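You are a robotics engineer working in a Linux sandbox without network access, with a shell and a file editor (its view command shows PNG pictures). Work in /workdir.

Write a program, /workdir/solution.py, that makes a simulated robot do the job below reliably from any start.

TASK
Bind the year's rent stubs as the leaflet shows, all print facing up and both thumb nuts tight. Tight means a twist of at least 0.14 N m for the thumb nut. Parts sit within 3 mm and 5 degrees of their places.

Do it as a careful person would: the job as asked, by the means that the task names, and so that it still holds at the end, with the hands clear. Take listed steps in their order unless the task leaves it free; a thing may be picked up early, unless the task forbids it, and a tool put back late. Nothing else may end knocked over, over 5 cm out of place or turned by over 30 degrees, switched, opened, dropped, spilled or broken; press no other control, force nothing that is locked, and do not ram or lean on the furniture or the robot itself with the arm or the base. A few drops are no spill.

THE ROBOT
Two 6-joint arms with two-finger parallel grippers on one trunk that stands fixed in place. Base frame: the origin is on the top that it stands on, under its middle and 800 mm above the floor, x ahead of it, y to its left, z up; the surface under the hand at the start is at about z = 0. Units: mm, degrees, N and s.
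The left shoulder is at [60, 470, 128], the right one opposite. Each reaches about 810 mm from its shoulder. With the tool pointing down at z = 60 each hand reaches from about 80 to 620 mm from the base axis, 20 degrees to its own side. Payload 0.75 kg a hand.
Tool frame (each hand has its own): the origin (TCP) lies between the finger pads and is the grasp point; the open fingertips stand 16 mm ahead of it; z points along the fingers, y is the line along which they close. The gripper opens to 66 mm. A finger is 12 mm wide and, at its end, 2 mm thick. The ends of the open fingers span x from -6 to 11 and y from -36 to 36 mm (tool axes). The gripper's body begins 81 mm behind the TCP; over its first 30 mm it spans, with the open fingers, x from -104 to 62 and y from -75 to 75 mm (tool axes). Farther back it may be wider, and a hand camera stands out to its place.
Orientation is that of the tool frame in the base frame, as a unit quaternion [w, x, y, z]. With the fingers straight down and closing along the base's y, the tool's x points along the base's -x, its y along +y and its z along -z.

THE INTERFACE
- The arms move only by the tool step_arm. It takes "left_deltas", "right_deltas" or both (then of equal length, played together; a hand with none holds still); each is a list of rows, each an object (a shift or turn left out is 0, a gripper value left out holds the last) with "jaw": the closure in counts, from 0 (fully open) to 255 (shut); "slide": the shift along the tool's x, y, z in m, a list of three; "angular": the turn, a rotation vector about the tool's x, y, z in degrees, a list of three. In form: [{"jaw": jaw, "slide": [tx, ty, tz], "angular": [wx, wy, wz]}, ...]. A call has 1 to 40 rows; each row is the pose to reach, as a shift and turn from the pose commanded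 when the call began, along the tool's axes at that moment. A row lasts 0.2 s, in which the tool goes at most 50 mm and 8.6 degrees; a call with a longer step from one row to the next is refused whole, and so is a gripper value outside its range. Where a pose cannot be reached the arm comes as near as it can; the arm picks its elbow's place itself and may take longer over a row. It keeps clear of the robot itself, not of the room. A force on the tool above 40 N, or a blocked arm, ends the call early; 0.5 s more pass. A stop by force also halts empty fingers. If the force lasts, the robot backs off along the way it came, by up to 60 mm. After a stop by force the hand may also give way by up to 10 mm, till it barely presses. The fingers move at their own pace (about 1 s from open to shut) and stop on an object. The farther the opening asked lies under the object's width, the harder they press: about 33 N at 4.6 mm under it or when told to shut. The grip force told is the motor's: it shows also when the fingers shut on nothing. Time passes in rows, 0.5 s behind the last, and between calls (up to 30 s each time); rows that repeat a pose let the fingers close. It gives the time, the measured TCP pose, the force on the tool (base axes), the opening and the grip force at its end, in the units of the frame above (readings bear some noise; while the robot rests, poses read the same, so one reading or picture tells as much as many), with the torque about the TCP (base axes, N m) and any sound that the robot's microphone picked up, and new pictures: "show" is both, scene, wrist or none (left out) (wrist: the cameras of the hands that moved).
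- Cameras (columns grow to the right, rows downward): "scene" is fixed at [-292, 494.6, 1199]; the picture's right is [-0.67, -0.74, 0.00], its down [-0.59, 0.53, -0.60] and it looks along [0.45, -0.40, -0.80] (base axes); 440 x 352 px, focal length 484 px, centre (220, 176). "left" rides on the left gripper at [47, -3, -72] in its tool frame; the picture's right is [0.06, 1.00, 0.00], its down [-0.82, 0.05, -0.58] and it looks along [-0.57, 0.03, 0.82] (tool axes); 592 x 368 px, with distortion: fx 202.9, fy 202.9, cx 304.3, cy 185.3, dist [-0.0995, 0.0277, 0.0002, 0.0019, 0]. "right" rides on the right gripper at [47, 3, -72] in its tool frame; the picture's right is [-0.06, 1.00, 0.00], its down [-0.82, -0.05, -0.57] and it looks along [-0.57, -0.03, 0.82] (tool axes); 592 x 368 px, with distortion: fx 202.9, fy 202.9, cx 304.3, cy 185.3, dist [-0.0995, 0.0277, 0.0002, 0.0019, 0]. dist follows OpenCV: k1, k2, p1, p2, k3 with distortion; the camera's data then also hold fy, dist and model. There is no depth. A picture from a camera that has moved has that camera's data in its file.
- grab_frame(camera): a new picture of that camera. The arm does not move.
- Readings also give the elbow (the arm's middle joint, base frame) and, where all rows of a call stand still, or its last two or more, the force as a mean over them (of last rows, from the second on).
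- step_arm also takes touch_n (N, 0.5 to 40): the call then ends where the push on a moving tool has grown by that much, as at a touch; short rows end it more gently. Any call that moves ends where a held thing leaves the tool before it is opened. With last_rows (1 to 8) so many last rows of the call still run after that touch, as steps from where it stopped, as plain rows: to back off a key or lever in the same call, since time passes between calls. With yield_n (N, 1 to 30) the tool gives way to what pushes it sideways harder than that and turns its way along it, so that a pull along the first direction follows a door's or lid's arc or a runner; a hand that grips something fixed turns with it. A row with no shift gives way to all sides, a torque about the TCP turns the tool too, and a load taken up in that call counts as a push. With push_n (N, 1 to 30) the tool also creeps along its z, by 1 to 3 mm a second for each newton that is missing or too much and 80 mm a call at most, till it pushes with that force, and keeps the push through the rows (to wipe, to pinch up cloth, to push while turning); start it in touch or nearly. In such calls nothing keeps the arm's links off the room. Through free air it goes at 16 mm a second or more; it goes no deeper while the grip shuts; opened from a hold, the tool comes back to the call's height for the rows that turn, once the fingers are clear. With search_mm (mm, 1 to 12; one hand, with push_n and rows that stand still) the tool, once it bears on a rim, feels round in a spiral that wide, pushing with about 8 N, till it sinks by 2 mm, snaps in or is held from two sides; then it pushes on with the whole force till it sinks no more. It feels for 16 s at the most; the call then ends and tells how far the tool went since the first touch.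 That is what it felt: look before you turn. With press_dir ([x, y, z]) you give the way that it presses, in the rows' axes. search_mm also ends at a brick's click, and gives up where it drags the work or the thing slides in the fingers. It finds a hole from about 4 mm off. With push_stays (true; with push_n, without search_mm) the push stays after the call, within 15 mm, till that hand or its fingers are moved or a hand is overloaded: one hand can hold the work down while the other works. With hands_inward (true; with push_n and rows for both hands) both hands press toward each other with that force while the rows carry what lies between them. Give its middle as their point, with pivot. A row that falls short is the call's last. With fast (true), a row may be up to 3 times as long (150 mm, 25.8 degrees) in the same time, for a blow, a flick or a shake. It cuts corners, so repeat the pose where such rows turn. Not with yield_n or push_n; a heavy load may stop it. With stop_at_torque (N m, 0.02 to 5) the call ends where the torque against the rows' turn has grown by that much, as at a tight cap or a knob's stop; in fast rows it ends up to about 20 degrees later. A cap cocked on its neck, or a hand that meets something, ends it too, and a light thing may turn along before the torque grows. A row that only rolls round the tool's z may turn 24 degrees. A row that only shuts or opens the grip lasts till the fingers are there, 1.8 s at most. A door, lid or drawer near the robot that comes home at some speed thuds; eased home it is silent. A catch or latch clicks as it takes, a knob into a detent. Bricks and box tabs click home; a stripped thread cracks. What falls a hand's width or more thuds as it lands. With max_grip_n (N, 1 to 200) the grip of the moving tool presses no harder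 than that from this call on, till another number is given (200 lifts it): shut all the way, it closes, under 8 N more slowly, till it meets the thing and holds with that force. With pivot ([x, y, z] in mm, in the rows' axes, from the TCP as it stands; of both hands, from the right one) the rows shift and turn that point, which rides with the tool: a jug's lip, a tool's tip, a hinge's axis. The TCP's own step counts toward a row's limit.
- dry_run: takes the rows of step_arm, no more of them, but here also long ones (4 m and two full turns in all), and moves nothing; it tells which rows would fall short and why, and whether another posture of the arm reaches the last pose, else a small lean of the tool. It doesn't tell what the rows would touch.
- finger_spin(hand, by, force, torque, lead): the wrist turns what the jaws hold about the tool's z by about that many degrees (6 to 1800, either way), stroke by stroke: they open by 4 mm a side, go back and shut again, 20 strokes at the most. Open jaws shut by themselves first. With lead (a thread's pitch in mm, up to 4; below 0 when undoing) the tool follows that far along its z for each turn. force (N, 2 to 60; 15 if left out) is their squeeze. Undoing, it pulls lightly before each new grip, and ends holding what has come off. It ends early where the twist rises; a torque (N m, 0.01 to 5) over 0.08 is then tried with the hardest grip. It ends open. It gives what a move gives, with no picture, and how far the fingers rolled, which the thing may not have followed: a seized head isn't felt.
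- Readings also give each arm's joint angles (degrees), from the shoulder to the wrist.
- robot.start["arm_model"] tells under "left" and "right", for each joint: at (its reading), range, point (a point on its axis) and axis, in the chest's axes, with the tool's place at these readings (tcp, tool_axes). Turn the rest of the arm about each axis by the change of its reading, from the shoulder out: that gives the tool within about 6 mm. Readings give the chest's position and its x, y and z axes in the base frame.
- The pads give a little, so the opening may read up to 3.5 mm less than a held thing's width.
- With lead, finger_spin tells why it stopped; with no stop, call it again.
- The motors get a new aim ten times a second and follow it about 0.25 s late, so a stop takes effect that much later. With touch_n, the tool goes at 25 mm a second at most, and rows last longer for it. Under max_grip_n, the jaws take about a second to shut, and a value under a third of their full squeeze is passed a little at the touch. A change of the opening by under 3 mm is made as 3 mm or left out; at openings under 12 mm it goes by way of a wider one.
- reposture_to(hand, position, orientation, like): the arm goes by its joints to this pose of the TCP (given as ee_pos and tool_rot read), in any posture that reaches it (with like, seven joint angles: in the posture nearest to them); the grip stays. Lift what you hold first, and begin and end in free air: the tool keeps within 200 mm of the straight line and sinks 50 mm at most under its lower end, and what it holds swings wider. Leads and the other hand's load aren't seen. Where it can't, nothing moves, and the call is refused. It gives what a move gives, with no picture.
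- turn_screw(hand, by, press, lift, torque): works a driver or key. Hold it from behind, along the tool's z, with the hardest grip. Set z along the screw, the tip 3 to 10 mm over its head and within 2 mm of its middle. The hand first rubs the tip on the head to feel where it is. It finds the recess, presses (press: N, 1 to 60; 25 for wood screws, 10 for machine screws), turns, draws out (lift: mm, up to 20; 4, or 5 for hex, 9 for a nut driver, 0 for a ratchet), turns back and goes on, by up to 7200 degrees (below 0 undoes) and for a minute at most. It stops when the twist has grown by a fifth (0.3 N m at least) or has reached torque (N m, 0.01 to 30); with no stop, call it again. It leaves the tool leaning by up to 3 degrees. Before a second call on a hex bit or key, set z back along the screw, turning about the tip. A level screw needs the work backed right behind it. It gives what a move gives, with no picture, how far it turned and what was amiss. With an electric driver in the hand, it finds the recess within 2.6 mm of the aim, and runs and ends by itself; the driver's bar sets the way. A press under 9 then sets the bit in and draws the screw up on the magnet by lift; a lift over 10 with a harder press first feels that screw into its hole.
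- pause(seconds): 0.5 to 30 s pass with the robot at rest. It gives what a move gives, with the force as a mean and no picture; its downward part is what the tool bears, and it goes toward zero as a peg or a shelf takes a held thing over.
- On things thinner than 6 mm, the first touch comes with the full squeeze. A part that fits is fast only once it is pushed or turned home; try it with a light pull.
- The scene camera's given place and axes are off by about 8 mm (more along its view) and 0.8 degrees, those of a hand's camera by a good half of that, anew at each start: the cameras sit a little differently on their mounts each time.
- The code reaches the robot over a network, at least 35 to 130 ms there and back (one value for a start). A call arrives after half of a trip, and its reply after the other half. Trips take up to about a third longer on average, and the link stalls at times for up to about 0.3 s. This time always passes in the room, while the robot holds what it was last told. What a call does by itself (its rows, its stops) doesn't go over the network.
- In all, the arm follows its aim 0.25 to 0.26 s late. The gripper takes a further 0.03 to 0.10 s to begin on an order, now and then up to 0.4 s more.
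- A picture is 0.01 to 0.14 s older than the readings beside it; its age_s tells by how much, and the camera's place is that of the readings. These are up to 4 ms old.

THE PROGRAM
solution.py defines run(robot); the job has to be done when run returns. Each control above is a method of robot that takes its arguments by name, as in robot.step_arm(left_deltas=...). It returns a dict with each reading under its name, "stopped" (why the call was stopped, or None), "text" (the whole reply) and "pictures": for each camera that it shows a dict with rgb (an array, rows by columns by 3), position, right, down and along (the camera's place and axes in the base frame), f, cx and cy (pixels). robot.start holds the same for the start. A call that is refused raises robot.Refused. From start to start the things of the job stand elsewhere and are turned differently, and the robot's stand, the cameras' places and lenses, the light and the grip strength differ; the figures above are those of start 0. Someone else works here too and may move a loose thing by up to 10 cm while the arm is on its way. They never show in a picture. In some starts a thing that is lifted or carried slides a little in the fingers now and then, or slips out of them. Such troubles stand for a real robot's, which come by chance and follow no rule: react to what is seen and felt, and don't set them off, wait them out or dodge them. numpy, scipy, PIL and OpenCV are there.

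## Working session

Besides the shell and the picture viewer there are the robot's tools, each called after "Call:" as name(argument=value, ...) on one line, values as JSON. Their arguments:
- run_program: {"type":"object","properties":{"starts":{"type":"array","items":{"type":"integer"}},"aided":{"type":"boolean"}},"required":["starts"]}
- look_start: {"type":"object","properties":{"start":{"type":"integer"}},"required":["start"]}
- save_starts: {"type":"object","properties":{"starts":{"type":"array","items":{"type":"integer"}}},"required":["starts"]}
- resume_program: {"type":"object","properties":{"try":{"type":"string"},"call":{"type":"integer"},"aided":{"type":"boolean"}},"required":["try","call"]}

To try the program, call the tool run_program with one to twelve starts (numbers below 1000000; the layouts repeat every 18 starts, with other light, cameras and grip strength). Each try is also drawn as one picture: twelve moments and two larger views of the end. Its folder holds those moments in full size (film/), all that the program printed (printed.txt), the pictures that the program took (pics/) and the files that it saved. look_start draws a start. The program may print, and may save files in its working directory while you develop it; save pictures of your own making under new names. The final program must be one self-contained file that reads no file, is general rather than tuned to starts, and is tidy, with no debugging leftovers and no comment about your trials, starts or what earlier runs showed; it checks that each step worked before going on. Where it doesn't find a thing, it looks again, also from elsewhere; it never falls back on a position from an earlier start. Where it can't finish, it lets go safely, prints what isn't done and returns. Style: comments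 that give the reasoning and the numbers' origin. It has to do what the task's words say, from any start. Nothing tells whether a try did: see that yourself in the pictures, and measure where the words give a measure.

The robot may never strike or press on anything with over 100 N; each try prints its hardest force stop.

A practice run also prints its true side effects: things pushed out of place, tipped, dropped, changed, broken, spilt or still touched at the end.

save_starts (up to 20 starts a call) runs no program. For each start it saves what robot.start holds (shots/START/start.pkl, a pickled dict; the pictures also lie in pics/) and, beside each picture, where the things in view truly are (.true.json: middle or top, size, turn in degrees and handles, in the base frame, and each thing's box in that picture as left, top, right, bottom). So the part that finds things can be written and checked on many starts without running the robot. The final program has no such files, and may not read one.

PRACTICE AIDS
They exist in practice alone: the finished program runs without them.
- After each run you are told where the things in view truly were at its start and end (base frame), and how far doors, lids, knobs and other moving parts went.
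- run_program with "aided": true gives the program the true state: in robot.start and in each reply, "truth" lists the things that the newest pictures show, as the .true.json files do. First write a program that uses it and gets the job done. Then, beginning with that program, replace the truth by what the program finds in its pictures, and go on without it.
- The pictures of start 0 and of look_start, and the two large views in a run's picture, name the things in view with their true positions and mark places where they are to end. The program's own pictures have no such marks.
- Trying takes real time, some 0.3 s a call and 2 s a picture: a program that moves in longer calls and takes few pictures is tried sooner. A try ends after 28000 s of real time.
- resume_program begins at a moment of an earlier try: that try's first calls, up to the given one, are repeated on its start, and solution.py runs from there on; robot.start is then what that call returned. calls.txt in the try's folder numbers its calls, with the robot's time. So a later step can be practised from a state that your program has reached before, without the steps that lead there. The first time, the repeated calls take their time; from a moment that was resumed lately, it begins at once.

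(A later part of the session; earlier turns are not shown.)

```bash
cd /workdir && cat dev/rp.py && cat dev/ed.py && cat mk.sh && cat dev/dbg.py && cat dev/t.sh dev/s.sh
```

```text
import sys,pickle,time; sys.path.insert(0,'/workdir/dev')
import numpy as np, cv2
import sol
from sol import *
np.set_printoptions(precision=2, suppress=True, linewidth=200)
def p6(T): return np.r_[T[:3, 3], turn_of(T)]
class Run:
    """R=Run('012_start0'); R.view(n) rebuilds a View (v.rec has ops: (kind,args,kw,out,solids)); R.thing(name)"""
    def __init__(s,run):
        s.name=run; s.dir=f'/workdir/runs/{run}'; s.L,s.V,s.S=pickle.load(open(s.dir+'/log.pkl','rb')); s.start=s.L[0][2]
        s.job=Job(s)
    def thing(s,name):
        if name=='leaflet': return LeafletFoot("leaflet", GREY, (420, 8, 0), 135.0, 0)
        if 'nut' in name: return s.job.nuts[0]
        return [t for t in [s.job.back]+s.job.parts if t.name==name][0]
    def view(s,n,solids=False):
        r=s.V[n]; arm=[a for a in s.job.arms if a.name==r['arm']][0]
        arm.q,arm.width=r['q'],r['width']; arm.balance=np.ones(3); arm.faults=r['faults'] if r['faults'].any() else [x for x in s.V if x['arm']==r['arm']][-1]['faults']
        v=View(arm,dict(r['shot'],rgb=cv2.imread(s.dir+'/v/%03d.png'%n)[...,::-1])); v.rec=r
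        if s.S: arm.balance=[a.get('balance',np.ones(3)) for a in pickle.loads(list(s.S.values())[-1][2])[0] if a['name']==arm.name][0]
        if solids and r['ops']: v.solids+=r['ops'][-1][4]
        return v
def px(u,sc): return tuple(((np.array(u)+.5)*sc-.5).round().astype(int).tolist())
def overlay(view,items=None,sc=2,reach=2):
    im=cv2.resize(view.rgb,None,fx=sc,fy=sc,interpolation=cv2.INTER_CUBIC)
    for thing,frame in items:
        if thing is None:
            for u in view.pixels(carry(frame,TIPS)): cv2.drawMarker(im,px(u,sc),(0,255,0),cv2.MARKER_CROSS,5)
            continue
        pts,found,_=view.trace(thing,frame,reach)
        for u,f in zip(view.pixels(carry(frame,pts)),found):
            cv2.circle(im,px(u,sc),int(sc>1),(0,255,255),-1)
            if np.isfinite(f[0]): cv2.circle(im,px(f,sc),int(sc>1),(255,0,0),-1)
    return im
def shown(R,n,sc=1):
    v=R.view(n); it=[]
    for kind,a,k,out,_ in v.rec['ops']:
        if kind=='posts': it.append((None,a[0] if out is None else out[0] if isinstance(out,tuple) else out))
        elif kind!='search' or len(v.rec['ops'])==1: it.append((R.thing(a[0]),out[0]))
    im=overlay(v,it,sc); cv2.putText(im,f"{R.name} v{n} {v.rec['by']}",(3,im.shape[0]-5),0,.4,(0,255,0)); return im
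def grid(ims,cols,out='/tmp/m.png'):
    H=max(i.shape[0] for i in ims); W=max(i.shape[1] for i in ims)
    m=np.zeros((H*((len(ims)+cols-1)//cols),W*cols,3),np.uint8)
    for k,i in enumerate(ims): m[k//cols*H:k//cols*H+i.shape[0],k%cols*W:k%cols*W+i.shape[1]]=i
    cv2.imwrite(out,m[...,::-1])
PAL=np.array([(150,120,80),(255,255,255),(255,130,180),(110,0,30),(255,255,0),(255,130,0),(0,200,0),(0,80,255)],np.uint8)
if __name__=='__main__':   # rp.py run cols scale n n n
    R=Run(sys.argv[1]); grid([shown(R,int(n),float(sys.argv[3])) for n in sys.argv[4:]],int(sys.argv[2]))
def tipcrops(v,G,reach,sc=6,h=22):
    ims=[]
    for t in carry(G,TIPS):
        p,c=v.tip(t,reach); u=v.pixels(t); o=np.round(u).astype(int)-h
        im=cv2.getRectSubPix(v.rgb,(2*h+1,2*h+1),tuple((o+h).astype(float))); im=cv2.resize(im,None,fx=sc,fy=sc,interpolation=cv2.INTER_CUBIC)
        cv2.drawMarker(im,px(u-o,sc),(0,255,255),cv2.MARKER_CROSS,5)
        a=np.radians(np.arange(0,360,15)); pts=np.concatenate([p+np.c_[r*np.cos(a),r*np.sin(a),0*a-d] for r,d in ((1.5,0),(2.5,1),(2.5,14))])
        cv2.polylines(im,[cv2.convexHull(np.array([px(q-o,sc) for q in v.pixels(pts)]))],True,(0,255,0),1)
        cv2.putText(im,'v%d %.2f'%(v.rec['n'],c),(2,12),0,.45,(255,255,0)); ims.append(im)
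    return ims
def both(run,n,box=(0,368,120,470)):
    v=Run(run).view(n); a,b,c,d=box
    return [v.rgb[a:b,c:d],PAL[v.colours(v.rgb.astype(np.float32))][a:b,c:d]]
def at(run,c,over=False,box=(0,300,150,450),sc=1):
    R=Run(run); n=[n for n,x in enumerate(R.V) if x['call']>=c][0]; a,b,d,e=np.array(box)*sc
    im=(shown(R,n,sc) if over else cv2.resize(R.view(n).rgb,None,fx=sc,fy=sc))[a:b,d:e].copy(); cv2.putText(im,f'{run[4:]} v{n} c{R.V[n]["call"]}',(3,b-a-5),0,.45,(0,255,0)); return im
def sub(path, old, new):
    s=open('/workdir/'+path).read()
    assert s.count(old)==1,(s.count(old),old[:60])
    open('/workdir/'+path,'w').write(s.replace(old,new))
def between(path, a, b, new):
    """replaces from a up to (not including) b; b None = end"""
    s=open('/workdir/'+path).read()
    assert s.count(a)==1,(s.count(a),a)
    i=s.index(a); j=len(s) if b is None else s.index(b,i+1)
    open('/workdir/'+path,'w').write(s[:i]+new+s[j:])
A,B,C,D,E='src/a_head.py','src/b_things.py','src/c_arm.py','src/d_vision.py','src/e_job.py'
#!/bin/bash
# builds dev/sol.py (clean) and solution.py (with dev/dbg.py unless "final")
cd /workdir; cat src/[a-z]_*.py > dev/sol.py
if [ "$1" = final ]; then cp dev/sol.py solution.py; else cat dev/sol.py dev/dbg.py $1 > solution.py; fi
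python -m py_compile solution.py


# ======================= development only =======================
import pickle, time, traceback, sys, os, glob
np.set_printoptions(precision=2, suppress=True, linewidth=200)
cv2.setNumThreads(1)
LOG = []; VIEWS = []; STATES = {}; NOW = [0.0]; JOB = []
TR = open('trace.txt', 'w')
def tr(*a): print('%4d %6.1f' % (len(LOG) - 1, NOW[0]), *a, file=TR, flush=True)
def p6(T): return np.r_[T[:3, 3], turn_of(T)]
def _pack(rep):
    rep = dict(rep)
    rep['pictures'] = {k: dict(v, rgb=None) for k, v in (rep.get('pictures') or {}).items()}
    return rep
class Spy:
    def __init__(s, robot):
        NOW[0] = robot.start['time_s']; s.r = robot; s.start = robot.start; s.Refused = robot.Refused; LOG.append(('start', {}, _pack(robot.start)))
    def __getattr__(s, name):
        def f(**kw):
            rep = getattr(s.r, name)(**kw); LOG.append((name, kw, _pack(rep))); NOW[0] = rep.get('time_s', NOW[0])
            if name != 'grab_frame':
                extra = [l for l in rep['text'].split('\n') if l.strip() and not l.startswith(('left_', 'right_', 'chest', 'time')) and 'allow a turn' not in l and 'stops so far' not in l]
                if extra or rep['stopped']: tr('TEXT', name, ' | '.join(extra))
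            return rep
        return f
def _wrap(cls, name, after, before=None):
    old = getattr(cls, name)
    def new(self, *a, **k):
        if before: before(self, *a, **k)
        out = old(self, *a, **k); after(out, self, *a, **k); return out
    setattr(cls, name, new)
def _view(out, v, arm, shot):
    v.rec = dict(n=len(VIEWS), call=len(LOG) - 1, arm=arm.name, q=v.q, width=v.width, faults=arm.faults.copy(), ops=[], by=sys._getframe(3).f_code.co_name + '<' + sys._getframe(4).f_code.co_name,
                 held=arm.held and arm.held.name, grip=None if arm.grip is None else arm.grip.copy(), stack=len(JOB[0].stack), back=JOB[0].back.pose,
                 shot=dict(shot, rgb=None))
    os.makedirs('v', exist_ok=True); cv2.imwrite('v/%03d.png' % len(VIEWS), v.rgb[..., ::-1]); VIEWS.append(v.rec)
_wrap(View, '__init__', _view)
def _op(kind):
    def f(out, v, *a, **k):
        args = [x.name if isinstance(x, Thing) else x for x in a]
        v.rec['ops'].append((kind, args, k, out, v.solids[2:]))
        if sys._getframe(2).f_code.co_name in ('sight', 'spot') or kind == 'fit' and len(v.rec['ops']) == 2 and v.rec['ops'][0][0] == 'fit' and norm(gap(v.rec['ops'][0][3][0], out[0])) < .5: return
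        if kind == 'search': tr('v%d search' % v.rec['n'], args[0], 'down' * a[0].face_down, p6(out[0])[[0, 1, 5]], 'match %.2f' % out[1])
        elif kind == 'fit': tr('v%d fit' % v.rec['n'], args[0], 'z %.1f' % out[0][2, 3], 'd', p6(inv(a[1]) @ out[0]), 'share %.2f' % out[1])
        else: tr('v%d' % v.rec['n'], kind, None if out is None else p6(inv(a[0]) @ out)[[0, 1, 5]], np.round([v.tip(t, a[1])[1] for t in carry(a[0], TIPS)], 2))
    return f
_wrap(Job, 'spot', lambda out, job, v, t: tr('SPOT', 'v%d' % v.rec['n'], t.name, out, 'down' * t.face_down, t.pose[:3, 3], 'yaw %.0f' % yaw_of(t.pose), 'tilt', np.degrees(t.pose[2, :2]).round(), 'share %.2f' % max([o[3][1] for o in v.rec['ops'] if o[0] == 'fit'], default=0)))
for _n in ('search', 'fit', 'posts', 'bores'):
    if hasattr(View, _n): _wrap(View, _n, _op(_n))
def _move(out, arm, *t, **k):
    tr('   move', arm.name[0], t[-1][:3, 3].round(0), 'err', gap(t[-1], arm.tool), 'F', LOG[-1][2].get(arm.name + '_force'), 'w', arm.width, '' if out else 'STOPPED')
    LOG[-1][2]['dbg'] = dict(arm=arm.name, want=arm.joints_for(t[-1], arm.q), q=arm.q, aim=arm.aim, lead=arm.lead.copy())
_wrap(Arm, 'move', _move)
_wrap(Arm, 'shut', lambda out, arm, *f: tr('   shut', arm.width, LOG[-1][2][arm.name + '_finger_force']))
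_wrap(Arm, 'roll', lambda out, arm, q, a: tr('   roll %.0f -> %.1f twist %.2f push %.1f w %.1f' % (a, arm.q[5], arm.twist, arm.push, arm.width), arm.tool[:3, 3], '' if out else 'STOPPED'))
_wrap(Job, 'stroke', lambda out, job, arm, nut, tw: tr('STROKE', out, np.array(tw[-6:]), 'fric %.3f' % np.mean(arm.idle)))
_wrap(Job, 'confirm', lambda out, job, arm, part: tr('INPLACE', part.name, int(out)))
_nut_rest = nut_rest
def nut_rest(views, around):
    out = _nut_rest(views, around)
    for v in views: v.rec['nut'] = around
    tr('REST v%d' % views[0].rec['n'], out[0], p6(out[1])[[0, 1, 2, 5]], 'from', around, '%.2f' % out[2])
    t = [e[2]['truth'] for e in LOG if e[2].get('truth')]
    if t: tr('TRUTH', [(x['centre'], x.get('tilt')) for x in t[-1] if 'nut' in x['name']])
    return out
def _stage(name):
    def before(job, *a, **k):
        tr('==', name, [getattr(x, 'name', x) for x in a if not isinstance(x, (np.ndarray, View))])
        if name in ('add', 'fetch_binder', 'run_down', 'tighten'):
            robots = [arm.robot for arm in job.arms]
            STATES[NOW[0]] = (name, len(LOG) - 1, pickle.dumps(([{k: v for k, v in arm.__dict__.items() if k not in ('robot', 'held', 'pair')} for arm in job.arms],
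                [t.pose for t in [job.back] + job.parts], len(job.stack), {k: v for k, v in job.__dict__.items() if k not in ('arms', 'back', 'parts', 'stack', 'bar', 'nuts', 'bound_bar', 'blanks') and not callable(v)})))
    _wrap(Job, name, lambda *a, **k: None, before)
for _n in ('survey', 'fetch_binder', 'add', 'take', 'draw_out', 'thread', 'find', 'tighten', 'hold_down', 'push_along', 'shift', 'put_back', 'give_up', 'sight_in', 'right_up', 'hand_over'):
    if hasattr(Job, _n): _stage(_n)
_wrap(Job, '__init__', lambda out, job, r: None, lambda job, r: JOB.append(job))
_print = print
def print(*a, **k):
    _print(*a, **k)
    if 'file' not in k: tr('PRINT', *a)
def _restore(job, robot):
    """on resume: finds the earlier run by its robot time and loads the job's state"""
    t = robot.start['time_s']
    for key, (name, call, blob, start) in RESUME.items():
        if abs(key[0] - t) < 3 and np.allclose(key[1], robot.start['left_ee_pos'] + robot.start['right_ee_pos'], atol=3): break
    else: raise SystemError('no state for %s' % t)
    arms, poses, n, rest = pickle.loads(blob)
    for arm, d in zip(job.arms, arms): arm.balance = np.ones(3); arm.__dict__.update(d); arm.read(robot.start)
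    for th, p in zip([job.back] + job.parts, poses): th.pose = p
    job.stack = ([job.back] + job.parts)[:n]; job.__dict__.update(rest)
    job.survey = lambda: None
    for th, home in zip(job.parts, job.homes[1:]):
        if th in job.stack or name == 'fasten' and th is job.parts[n - 1]: th.home = home
    if name != 'fetch_binder':
        def once(): del job.fetch_binder
        job.fetch_binder = once
    if job.corrections: job.sight_in = lambda *a: None
    if name == 'fasten':
        for a in job.arms: a.aim_known = False; a.aim = a.aim_for(a.q, 0)
    add = job.add; job.add = lambda part: part in job.stack or add(part)
_run = run
def run(robot):
    spy = Spy(robot)
    if robot.start['time_s'] > 1:
        spy.start = min(RESUME.items(), key=lambda kv: abs(kv[0][0] - robot.start['time_s']))[1][3]; LOG[0] = ('start', {}, spy.start)
        _wrap(Job, '__init__', lambda out, job, r: _restore(job, robot))
    try:
        _run(spy)
    finally:
        pickle.dump((LOG, VIEWS, STATES), open('log.pkl', 'wb')); print('cpu %.0f' % time.process_time())
_wrap(Job, 'rub_down', lambda out, job, arm, part: tr('== rub%d' % out))
_wrap(Job, 'sunk', lambda out, job, arm: tr('SUNK', arm.held.name, round(out, 1)))
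_wrap(Job, 'choose', lambda out, job, arm, t, v, n: tr('CHOICE', None if out[0] is None else (p6(inv(t.pose) @ out[0] @ DOWN), out[1])))
_wrap(Job, 'find', lambda out, job, arm, t: tr('FOUND', t.name, None if t.pose is None else p6(t.pose)[[0, 1, 5]], 'down' if t.face_down else 'up'))
#!/bin/bash
# t.sh RUN from to [grep -v pattern]: trace lines, compact
awk -v a=$2 -v b=$3 '$1>=a && $1<=b {$2=""; print}' /workdir/runs/$1/trace.txt | grep -Ev "${4:-ZZZ}" | sed -E 's/([0-9]\.[0-9])[0-9]+([] ])/\1\2/g; s/\. / /g; s/\[ /[/g; s/ \]/]/g; s/\.\]/]/g' | cut -c1-150
#!/bin/bash
# s.sh RUN [from to]: one-line story per part
awk -v a=${2:-0} -v b=${3:-99999} '$1<a||$1>b{next} /== add|INDUCED/{if($0~/INDUCED/)printf "\n@%s ",$1; else {s=$0; sub(/.*add/,"",s); printf "%s%s c%s: ",(last~/INDUCED/?"":"\n"),s,$1}; last=$0} /FOUND/{printf "f%s ",($0~/None/?"0":$NF=="down"?"dn":"")} /== hand_over/{printf "HAND "} /== shift/{printf "sh "} /== push/{printf "push "} /== thread/{printf "thr%s ",$1} /== put_back/{printf "back "} /INPLACE/{printf "IN%s ",$NF} /CHOICE None/{printf "c0 "} /CHOICE \(/{printf "c "} /SPOT.*False/{printf "s0 "} /held thing left/{printf "DROP "} /passed its limit/{printf "FORCE "} /== fetch/{printf "fetch "} /== rub/{printf "rub "} /== sight_in/{printf "si "} /== draw_out/{printf "draw "} /== right_up/{printf "ru "} /FAILED/{printf "FAILED%s ",$1} /SUNK/{if($NF<0.7)printf "m "} /posts None/{printf "p0 "} END{print ""}' /workdir/runs/$1/trace.txt
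```

```bash
cd /workdir && sed -n 1,470p src/e_job.py
```

```text
# ------------------------------------------------------------------ the job

BINDER_X = 205.0        # where both arms reach the posts with ease
TIP_HEIGHT = 11.5       # fingertips in a grasp: midway between a board and the cards on its rails
STROKE = 330.0          # of the wrist on a nut, within its range of 350
MARGIN = 0.04           # N m: three times what the mean of two readings of the twist errs by
TIGHT = 0.14 + MARGIN
STIFFNESS = 0.0016      # N m by which a nut's twist grows, at most, for each degree on the stack

# A post's chamfer finds a hole from 1.7 mm off, a nut's bore from 1.3. After a miss the aim is shifted about that
# far: first along the binder toward the camera, whose slanted view of a held part errs most that way; then across.
AIMS = [(0, 0), (0.6, 0), (1.8, 0), (-1.2, 0), (0, 1.2), (0, -1.2), *product((1.5, -1.2), (1.2, -1.2))]

# Points on the bulky parts of a hand, in the tool frame: the rail that the fingers run on, the
# camera, and the wrist with the housing opposite the camera.
HAND = np.array([(x, y, z) for x, rear in ((-27, -111), (21, -99))
                 for y in np.linspace(-75, 75, 7) for z in np.linspace(-79, rear, 4)]
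                + [(62, y, -81) for y in (-20, 0, 20)]
                + [(x, y, z) for x in (-104, -70, -30, 30) for y in (-30, 0, 30) for z in range(-96, -200, -12)])


def end_of(grip):
    """Over which end of a held part the camera is: 1 for its x, -1 for the other."""
    return np.sign(grip[0, 0])


def reached(twists):
    """What a nut has been twisted with: the mean of the two highest readings. The first entry is only a guess."""
    return sum(sorted(twists[1:])[-2:]) / 2


class Job:
    def __init__(self, robot):
        self.arms = []
        self.arms += [Arm(robot, name, self.arms) for name in ("left", "right")]
        self.back = Thing("binder back", MAROON, (150, 68, 6), 6.0, 0)
        self.parts = leaflet_order()
        self.bar, *self.nuts = self.parts[-3:]
        self.bound_bar = replace(self.bar, mirrors=(WOOD,))     # on the cover no true wood is beside it
        self.stack = [self.back]
        self.place = None       # where the binder is worked on
        self.riser = []         # its solids
        self.misses = []        # the grasps that have failed since one held
        self.blanks = []        # (thing, pose) wherever a thing didn't show on a closer look
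        self.corrections = {}   # to the binder's pose as each lookout shows it
        self.boards = {}        # the middle of the board on each side
        self.nut_fell = False   # from then on, no nut is trusted to stand upright

    @property
    def height(self):
        """Of the stack, without the nuts."""
        return sum(part.size[2] for part in self.stack if not part.round)

    @property
    def face(self):
        """The binder as it looks from above: the uppermost sheet, and the bar on it if that is there."""
        sheet = [part for part in self.stack if part.sheet][-1]
        bar = [np.add(self.bar.outline, (0, 0, POST_Y, POST_Y))] * (self.bar in self.stack)
        return replace(sheet, size=(*sheet.size[:2], min(self.height, 34)), side=0, top=self.height,
                       fields=(*sheet.fields, *bar),
                       pose=nudged(self.back.pose, (0, 0, self.height - self.back.top)))

    def seat(self, part):
        """The pose of a part on the stack, or where it goes next; of a nut, before it is screwed down."""
        below = self.stack[:self.stack.index(part)] if part in self.stack else self.stack
        under = POST_LENGTH - NUT_SLIDE if part.round else sum(other.size[2] for other in below) - self.back.top
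        return self.back.pose @ pose((*part.seat, under + part.size[2]))

    def bulk(self, above):
        """The stack with its tabs as a solid, 3 mm wider all round and up to so far above its top."""
        return box(self.back.pose, (-63, -29, -20), (72, 29, self.height - self.back.top + above))

    def loose(self, but=None):
        """The parts that are known to lie about."""
        return [part for part in self.parts if part not in (but, *self.stack) and part.pose is not None]

    def look(self, arm):
        view = arm.look()
        if arm.held:
            view.solids.append(arm.held.solid(view.tool @ arm.grip, 1.5))
        return view

    def park(self, arm):
        arm.travel(level(220, 300 * arm.side, 180, -90 * arm.side) @ DOWN)

    # ---- finding out where everything is

    def sight(self, view, things):
        """Sightings of the things' corners; a thing seen for the first time gets its pose."""
        sightings = []
        for thing in things:
            if thing.pose is None and thing.side != -view.arm.side:
                guess, match = view.search(thing, (300, 260 * thing.side, thing.top), 190, thing.yaws)
            elif thing.pose is not None and view.sees(carry(thing.pose, thing.corners())).sum() >= 3:
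                guess, match = view.search(thing, thing.pose[:3, 3], 60, yaw_of(thing.pose) + np.arange(-16, 17, 4))
            else:
                continue
            if match < (0.7 if thing.pose is None else 0.55):
                continue
            frame, share = view.fit(thing, guess, (5, 5, 8, 3, 3, 4))
            points = thing.corners()[view.sees(carry(frame, thing.corners()))]
            if share > 0.6 and len(points) >= 3:
                sightings.append((view, thing, points, view.pixels(carry(frame, points))))
                if thing.pose is None:
                    thing.pose = guess
        return sightings

    def survey(self):
        """Looks at the parts from many sides, which shows where they lie and how the arms err."""
        marks = [self.back] + self.parts[:-3]
        views, ahead = [], []
        for arm in self.arms:
            arm.travel(level(260, 260 * arm.side, 260, 0) @ DOWN, opening=OPENING)
        for arm in self.arms:
            s = arm.side

            def visit(x, y, z, yaw, tilt=(0, 0, 0)):
                arm.move(nudged(level(x, y, z, yaw) @ DOWN, turn=tilt))
                views.append(arm.look())
                self.sight(views[-1], [thing for thing in marks if thing.pose is None])
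            visit(210, 190 * s, 250, 0)
            visit(335, 200 * s, 250, 0)
            visit(330, 110 * s, 290, 0, (0, -42, 0))
            ahead.append(views[-1])
            x, y = np.mean([t.pose[:2, 3] for t in marks if t.side == s and t.pose is not None], axis=0)
            visit(x - 10, y + 50 * s, 170, 0, (25 * s, 0, 0))
            visit(x - 10, y - 50 * s, 170, 0, (-25 * s, 0, 0))
            visit(x - 30, y - 50 * s, 170, 80 * s)
            visit(x - 60, y, 90, 0)
            visit(x - 30, y + 50 * s, 150, -90 * s)
            visit(x - 50, y - 20 * s, 130, -90 * s, (40 * s, 0, 0))
            visit(220, 20 * s, 170, -90 * s)
            self.park(arm)
        for _ in range(2):
            calibrate(self.arms, [one for view in views for one in self.sight(view, marks)])
        self.find_riser(ahead)
        for side in (1, -1):    # the four coloured parts lie on the far two thirds of their board
            x, y = np.mean([t.pose[:2, 3] for t in self.parts[:8] if t.side == side and t.pose is not None], axis=0)
            self.boards[side] = level(x - 30, y, BOARD_TOP, 0)
        self.place = self.working_place()
        if self.back.pose is None:
            self.find(self.arms[0], self.back)
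            self.park(self.arms[0])

    def find_riser(self, views):
        """The riser's top overhangs the desk just where a hand's rail is in a grasp."""
        foot = LeafletFoot("leaflet", GREY, (428, 8, 0), 135.0, 0)
        for view in views:
            view.place()
        whole, match = max((view.search(foot, (500, 30, foot.top), 120, np.arange(-112, -65, 1.5)) for view in views),
                           key=lambda found: found[1])
        if match < 0.4:
            raise Stuck("the riser with the leaflet wasn't found")
        ends = {}
        for view in views:      # each arm sees the end that it has to keep clear of
            side = view.arm.side
            guess = whole @ pose((-194 * side, 0, 0))
            end, match = view.search(replace(foot, size=(40, 8, 0), side=side), guess[:3, 3], 40, [yaw_of(whole)])
            ends[side] = end if match > 0.4 else guess
        # A shadow may cut an end short, so what the two lack of the leaflet's width is added to both.
        lack = max(0, 2 * 194 - norm(gap(*ends.values())[:2]))
        for side, end in ends.items():
            at = end @ pose(((194 - lack) * side, 0, 0))
            # The riser is 500 wide and its planks 12 thick; it begins 40 before the leaflet. 5 mm are added.
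            self.riser += [box(at @ pose((-116 * side, 0, 0)), (-140, -45, -15), (140, 190, 5)),
                           box(at @ pose((-244 * side, 0, 0)), (-11, -45, -135), (11, 190, 0))]

    def clear(self, tool, lift=60):
        """Whether a hand stays off the riser at this pose, and on its way straight up from it."""
        return not any(meet(carry(tool, HAND) + (0, 0, z), self.riser) for z in np.linspace(0, lift, 7))

    def off_binder(self, tool, opening):
        """Whether a hand stays off the binder."""
        fingers = [(x * (9 + 0.3 * up), side * (opening / 2 + out * (3 + 0.37 * up)), FINGERTIP - up)
                   for up in range(0, 80, 6) for x in (-1, 0, 1) for side in (-1, 1) for out in (0, 1)]
        # Fingertips may come down on the stack beside something that lies there, so its top is left out.
        posts = [box(self.back.pose, tip - (8, 8, POST_LENGTH), tip + (8, 8, 5)) for tip in TIPS]
        return not meet(carry(tool, np.r_[fingers, HAND]), posts + [self.bulk(-6)])

    def free(self, arm, tool, opening):
        return self.clear(tool) and self.off_binder(tool, opening) and arm.room(tool) > 3

    def candidates(self, view, thing, around):
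        """Where a thing may be, round that place or on the binder: the face it shows, its pose and the match."""
        faces = [thing]
        if thing.side:      # a part may have fallen on the binder, or look like one that is bound already
            if not thing.tab:       # a divider is told from the block under it by that one's label
                view.solids += [part.solid(self.seat(part), 2) for part in self.stack if part.hues == thing.hues]
            if thing.fields:        # on its face, a stub block looks like its divider
                faces.append(replace(thing, face_down=not thing.face_down))
                view.solids += [part.solid(part.pose, 4) for part in self.loose(thing) if part.colour == thing.colour]
            for face in faces:
                guess, match = view.search(face, self.face.pose[:3, 3] + (0, 0, thing.size[2]), 70, face.yaws)
                if view.likeness(face, guess) > 0.8:
                    yield face, guess, match
            view.solids.append(self.bulk(2))
        for face in faces:
            guess, match = view.search(face, around, 200, face.yaws)
            if view.likeness(face, guess) >= 0.5:
                yield face, guess, match

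    def find(self, arm, thing):
        """Seeks a thing from high above: where it was last seen, then, if in doubt, from other places."""
        spots = [(x, y * arm.side) for x, y in ((210, 200), (320, 200), (250, 40), (260, 340), (140, 160))]
        if thing.pose is not None:
            aside = (30, 190 * arm.side) if arm.held else (-20, 0)      # what is held hides what is below
            spots.insert(0, (thing.pose[:2, 3] + aside).clip((140, -400), (330, 400)))
        best, thing.pose = 0, None
        for x, y in spots:
            above = level(x, y, 220, 0) @ DOWN
            if best > 0.15 * abs(thing.side) or arm.room(above) < 0:
                continue
            arm.travel(above, opening=None if arm.held else OPENING)
            for face, guess, match in self.candidates(self.look(arm), thing, (x + 20, y, thing.top)):
                lead = match - (0.4 if face.labels else 0.55)       # over what most other things reach
                lead /= 1 + sum(norm(gap(guess, place)[:2]) < 60 for sought, place in self.blanks if sought is thing)
                if lead > best:
                    best, thing.pose, thing.face_down = lead, guess, face.face_down
        if thing.pose is None and not thing.side:       # a part is left to the other arm to seek
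            raise Stuck("the binder wasn't found")

    def spot(self, view, thing):
        """Measures a loose thing anew, if it shows near where it was."""
        x, y, z = thing.pose[:3, 3]
        if thing.round:
            yaws, reach, ways = thing.yaws, 16, [(z, 10, 0.3)]
        else:   # it lies as it was laid out or, after a fall, askew on the desk, on a board or on other parts
            yaws, reach = thing.yaws[abs(wrapped(2 * (thing.yaws - yaw_of(thing.pose)))) < 30], 40
            ways = [(thing.top, 3, 0.3), (z, 10, 10)] + [(thing.size[2] + under, 10, 10) for under in (0, 10, 20, 32)]
        fits = []
        for top, rise, tilt in ways:
            guess, match = view.search(thing, (x, y, top), reach, yaws)
            if match > 0.4:
                fits.append(view.fit(thing, guess, (3, 3, rise, tilt, tilt, 3), WIDE if tilt > 1 else NEAR))
                if fits[-1][1] > 0.9:
                    break
        frame, share = max(fits, key=lambda fit: fit[1], default=(None, 0))
        if share <= 0.5:
            return False
        if thing.round:     # its size tells its height within 2 mm: enough to know the board from the desk
            frame[2, 3] = next((top for top in (thing.top, thing.size[2]) if abs(frame[2, 3] - top) < 3.5), frame[2, 3])
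        thing.pose = view.right_way_round(thing, frame) if thing.tab else frame
        return True

    # ---- placing the binder

    def working_place(self):
        """Midway between the boards, lying as the parts do."""
        edges, yaws = [], []
        for side in (1, -1):
            parts = [part for part in self.loose() if part.side == side]
            yaws.append(np.median([yaw_of(part.pose) % 180 - 180 for part in parts]))
            along = level(0, 0, 0, yaws[-1])[:3, 0]
            end = side * max((side * carry(part.pose, part.corners()) @ along).max() for part in parts)
            edges.append((end - BINDER_X * along[0]) / along[1])
        return level(BINDER_X, np.clip(np.mean(edges), -45, 45), self.back.top, np.mean(yaws))

    @property
    def strayed(self):
        """Whether the binder is too far from its working place for one of the arms."""
        way = gap(self.back.pose, self.place)
        return norm(way[:2]) > 35 or abs(way[5]) > 20

    def by_back(self, view):
        """The bare back's pose, or None. Its posts tell which way round it lies."""
        back = self.back
        if self.spot(view, back):
            return max((level(*back.pose[:2, 3], back.top, yaw_of(back.pose) + turn) for turn in (0, 180)),
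                       key=lambda frame: sum(view.tip(tip, 3)[1] for tip in carry(frame, TIPS)))

    def locate(self, arm):
        """Measures the binder anew with that arm's camera."""
        for _ in range(3):
            x, y = self.back.pose[:2, 3]
            bare = self.stack == [self.back]
            arm.travel(level(min(x - 15, 300), y, 170, 0) @ DOWN if bare else self.overhead(-arm.side), opening=OPENING)
            frame = self.by_back(arm.look()) if bare else self.binder_in(arm.look(), 9)
            if frame is not None:
                self.back.pose = frame
                return
            self.find_binder(arm)
        raise Stuck("the binder couldn't be measured")

    def fetch_binder(self):
        """Brings the binder to its working place: the bare back is carried by a post, a stack slid by its sides."""
        back = self.back
        if self.stack == [back]:
            width, lift, holds = 5, 14, [level(x, y, 38, yaw) for x, y, _ in TIPS for yaw in range(0, 360, 30)]
        else:
            width, lift, holds = 52, 0, [level(0, 0, max(self.height - 6, 26), yaw) for yaw in (0, 180)]
        arm = self.arms[int(back.pose[1, 3] < 0)]
        for _ in range(6):
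            self.locate(arm)
            way = gap(back.pose, self.place)
            if norm(way[:2]) < 20 and abs(way[5]) < 12:
                return self.park(arm)
            plans = []
            for turn in (way[5], way[5] / 2):
                route = [level(*(back.pose[:2, 3] + share * way[:2]), 0, yaw_of(back.pose) + share * turn)
                         for share in np.linspace(0, 1, 6)]
                for hold in holds:
                    tools = [frame @ hold @ DOWN for frame in route]
                    if all(self.clear(tool) for tool in tools):
                        plans.append((min(arm.room(tool) for tool in tools), tools, route[-1]))
                # Poses 36 degrees apart at most: 20 to spare at each means the roll never meets its end.
                plans = [plan for plan in plans if plan[0] > 20]
                if plans:
                    break
            else:
                raise Stuck("the binder is out of reach")
            _, tools, end = max(plans, key=lambda plan: plan[0])
            arm.travel(tools[0], opening=width + 35)
            arm.settle(tools[0], 2, 2)
            arm.shut(40 if lift else 15)
            if -3 < arm.width - width < 2:
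                arm.move(*[nudged(tool, (0, 0, lift)) for tool in tools], tools[-1], pace=22)
                back.pose = nudged(end, (0, 0, back.top))
            arm.open(width + 35)
        raise Stuck("the binder couldn't be brought within reach of both hands")

    # ---- taking a thing

    def grasp(self, arm, thing, lean=0, along=0, turn=0):
        """The tool with the fingertips on either side of a thing.

        Unless turned, the camera is at the end that will point to the arm's own side on the binder.
        """
        depth = TIP_HEIGHT - thing.top + 3 * abs(np.sin(np.radians(lean)))
        return (thing.pose @ level(along, 0, depth, turn + 90 - 90 * arm.side) @ DOWN
                @ pose(turn=(0, lean, 0)) @ pose((0, 0, -FINGERTIP)))

    def grasps(self, arm, thing, lean=0, along=0, turn=0):
        """Those that the arm can make, of that grasp and the same the other way round."""
        grasps = [self.grasp(arm, thing, lean, along, turn + yaw) for yaw in (0, 180)]
        return [grasp for grasp in grasps if self.clear(grasp, 6 if lean else 60) and arm.room(grasp) > 3]

    def descend(self, arm, thing, grasp):
        """Lowers the fingers beside the thing, to the grasp or to the ground. False if they don't get below its top."""
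        up, depth = thing.pose[:3, 2], thing.top - TIP_HEIGHT
        above = nudged(grasp, (depth + 5) * up)
        arrived = arm.move(nudged(above, max(0, gap(above, arm.tool)[:3] @ up) * up), above, pace=15)
        if not arrived or gap(above, arm.tool)[2] > 4 or arm.push > 10:
            return False                               # a finger stands on something
        arm.settle(above, 2, 1.5, tries=2)
        # Beside a fallen thing the ground may be higher than under it, so the fingers feel their way.
        for share in (1,) if thing.lies_level else (0.4, 0.6, 0.8, 1):
            goal = nudged(above, -share * (depth + 5) * up)
            arrived = arm.move(goal, pace=6)
            if not arrived or arm.push > 7 and gap(goal, arm.tool)[2] > 1:
                break
        return arrived and gap(grasp, arm.tool)[2] <= depth + 1.5

    def pinch(self, arm, thing, grasp):
        """Lowers the open fingers round the thing and shuts them; the opening tells if they have it."""
        self.misses.append(grasp)
        arm.open(thing.size[1] + 10)
        if not self.descend(arm, thing, grasp):
            return False
        if (short := gap(grasp, arm.tool)[2]) > 3:      # fingertips on the ground have to slide on it
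            arm.move(nudged(grasp, (0, 0, short - 2)))
        arm.shut(12 if thing.size[2] < 3 else 20, thing.size[1] - 7)    # cards get no more than they need
        if arm.has(thing):
            self.misses.clear()
        else:
            arm.open(thing.size[1] + 10)
        return arm.has(thing)

    def shift(self, arm, thing, grasp, way):
        """Lays a thing a little way off without turning it."""
        if self.pinch(arm, thing, grasp):
            lifted = nudged(grasp, (0, 0, 6 if thing.lies_level else 14))
            arm.move(lifted, nudged(lifted, way), nudged(grasp, way), pace=12)
            arm.open(thing.size[1] + 14)
            thing.pose, grasp = nudged(thing.pose, way), nudged(grasp, way)
        return grasp

    def ducking(self, arm, thing):
        """A grasp that leans so far that the hand's rail passes under the riser's top, or None."""
        along = (0, -0.25, 0.25)[len(self.misses) % 3] * thing.size[0]
        return next((grasp for lean in (50, 45, 55, 40, 60, 35) for grasp in self.grasps(arm, thing, lean, along)
                     if grasp[0, 2] + arm.side * grasp[1, 2] > 0), None)

    def draw_out(self, arm, thing, grasp):
        """Fetches a thing from beside the riser and lays it where its like has lain."""
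        others = [part.pose[:3, 3] for part in self.loose()]
        ways = [gap(thing.pose, part.home)[:3] for part in self.stack
                if part.size == thing.size and min(norm(part.home[:3, 3] - other) for other in others) > 65]
        # Failing that, 12 mm nearer: a card still lies well on its 40 mm rails.
        way = min((way for way in ways if way[0] < -50), key=norm, default=np.array([-12, 0, 0])) * (1, 1, 0)
        over = np.array([0, 0, thing.top - TIP_HEIGHT + 5])
        front = nudged(grasp, over + (-80, way[1], 0))
        arm.travel(nudged(front, (0, 0, 12)), opening=OPENING)
        arm.settle(front, 3, 1.5)
        arm.move(nudged(grasp, over), pace=15)
        if self.spot(self.look(arm), thing) and (measured := self.ducking(arm, thing)) is not None:
            grasp = self.shift(arm, thing, measured, way)
        else:
            thing.pose = None
        arm.move(nudged(grasp, over), front, pace=15)

    def push_along(self, arm, thing, view):
        """Pushes a thing lengthwise with shut fingers, so that one end stands out beyond its neighbour."""
        def hindrance(place):
            x, y = place
            return (3 * view.clutter(thing.pose, x, y, 14, 10)
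                    + view.clutter(thing.pose, -1.2 * x, 0, 40, thing.size[1] + 26))
        self.misses.clear()
        behind, aside = thing.size[0] / 2 + 13, thing.size[1] / 4
        for x, y in sorted(((x, y) for y in (0, -aside, aside) for x in (-behind, behind)), key=hindrance):
            for grasp in self.grasps(arm, thing, along=x):
                start, way = nudged(grasp, y * thing.pose[:3, 1]), -42 * np.sign(x) * thing.pose[:3, 0] * (1, 1, 0)
                if all(self.off_binder(tool, 0) and self.clear(tool) for tool in (start, nudged(start, way))):
                    arm.travel(nudged(start, (0, 0, 20)), opening=0)
                    if not self.descend(arm, thing, start):
                        break
                    start[2, 3] = arm.tool[2, 3] + 0.5      # fingertips that are pushed over the ground dig in
                    arm.move(start, nudged(start, way), nudged(start, 0.9 * way + (0, 0, 25)), pace=8)
                    thing.pose = nudged(thing.pose, 0.8 * way)
                    return

    def hover(self, thing, grasp):
        """Where to measure a thing from: 45 mm up it shows whole. A nut is seen plumb, free of parallax."""
        near, far = (grasp @ pose((-38 if thing.round else 8, 0, -up)) for up in (45, 90))
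        return near if self.off_binder(nudged(near, (0, 0, -10)), OPENING) else far

    def way_for(self, thing, view, grasp, lean, along):
        """Which way to shift a thing if that grasp is too far out, or leans, and so won't do for carrying it."""
        laid_out = thing.size[2] > 5 and thing.lies_level       # a card on another card still lies level
        if abs(along) < (20 if laid_out else 40):               # a hand leans away from what is in its way
            return -30 * unit(grasp[:3, 2] * (1, 1, 0)) * bool(lean)
        room = [view.clutter(thing.pose, 0, side * (thing.size[1] / 2 + 12), 100, 14) for side in (-1, 1)]
        if min(room) < 0.1 < max(room) and laid_out:            # off its one neighbour
            return 11 * np.sign(room[0] - room[1]) * thing.pose[:3, 1] * (1, 1, 0)
        return along * thing.pose[:3, 0] * (1, 1, 0)        # its middle to where the fingers have found room

    def overlap(self, thing, along):
        """How much of a card's width, so far along it, lies on other parts, which the fingers would take along."""
        others = [part.solid(part.pose, 3) for part in self.loose(thing) if not part.round]
        points = carry(thing.pose, list(product((along - 7, along + 7), (-22, 0, 22), (-4,))))
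        return np.mean([meet(point[None], others) for point in points])

    def choose(self, arm, thing, view, shifts):
        """The grasp that promises most, with its way_for: central, upright, new, and over bare wood."""
        turns = (0, -30, 30, -60, 60, 90) if thing.round else (0,)
        alongs = [along for along in (0, -12, 12, -24, 24, -38, 38, -50, 50) if abs(along) < thing.size[0] / 2]
        # What shows beside a thing that lies askew or high may be under it, and then does no harm.
        dread = 2 if thing.lies_level else 0.8
        best, width = (np.inf, None, None), thing.size[1]
        for along, turn, lean in product(alongs, turns, (0, -10, 10, -20, 20, -35, 35)):
            cost = (1 + shifts / 2) * norm((along, 2 * lean, turn / 3)) / 120 + 3 * self.overlap(thing, along) ** 2
            for grasp in self.grasps(arm, thing, lean, along, turn) if cost < best[0] else ():
                frame = thing.pose @ level(0, 0, 0, turn)
                middle = carry(inv(frame) @ grasp, (0, 0, FINGERTIP - 10))[0]       # of the fingers' last 20 mm
                span = 34 + 2 * abs(middle - along)
                crowd = max(view.clutter(frame, middle, side * (width / 2 + 9.5), span, 9) for side in (-1, 1))
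                # A board's edge or rail looks like any wood; only a miss nearby tells of it.
                doubt = sum(max(0, 0.5 - norm(gap(grasp, miss)[:3]) / 80) for miss in self.misses)
                choice = (cost + min(crowd * span / 8.5, dread) + doubt, grasp,
                          self.way_for(thing, view, grasp, lean, along))
                free = all(self.off_binder(tool, width + 10) and self.clear(tool, 10)
                           for tool in (grasp, nudged(grasp, choice[2])))
                stale = any(norm(gap(tool, miss)) < 9 for tool in (grasp, grasp @ HALF_TURN) for miss in self.misses)
                if choice[0] < best[0] and free and not stale:
                    best = choice
        return best[1:]

    def examine(self, arm, nut):
        """Views of a nut: at a slant from the side away from the binder, and from right above."""
        pairs = [[level(*nut.pose[:3, 3], yaw) @ DOWN @ pose((x, 0, -up)) for x in (up - 5, -38)]
```

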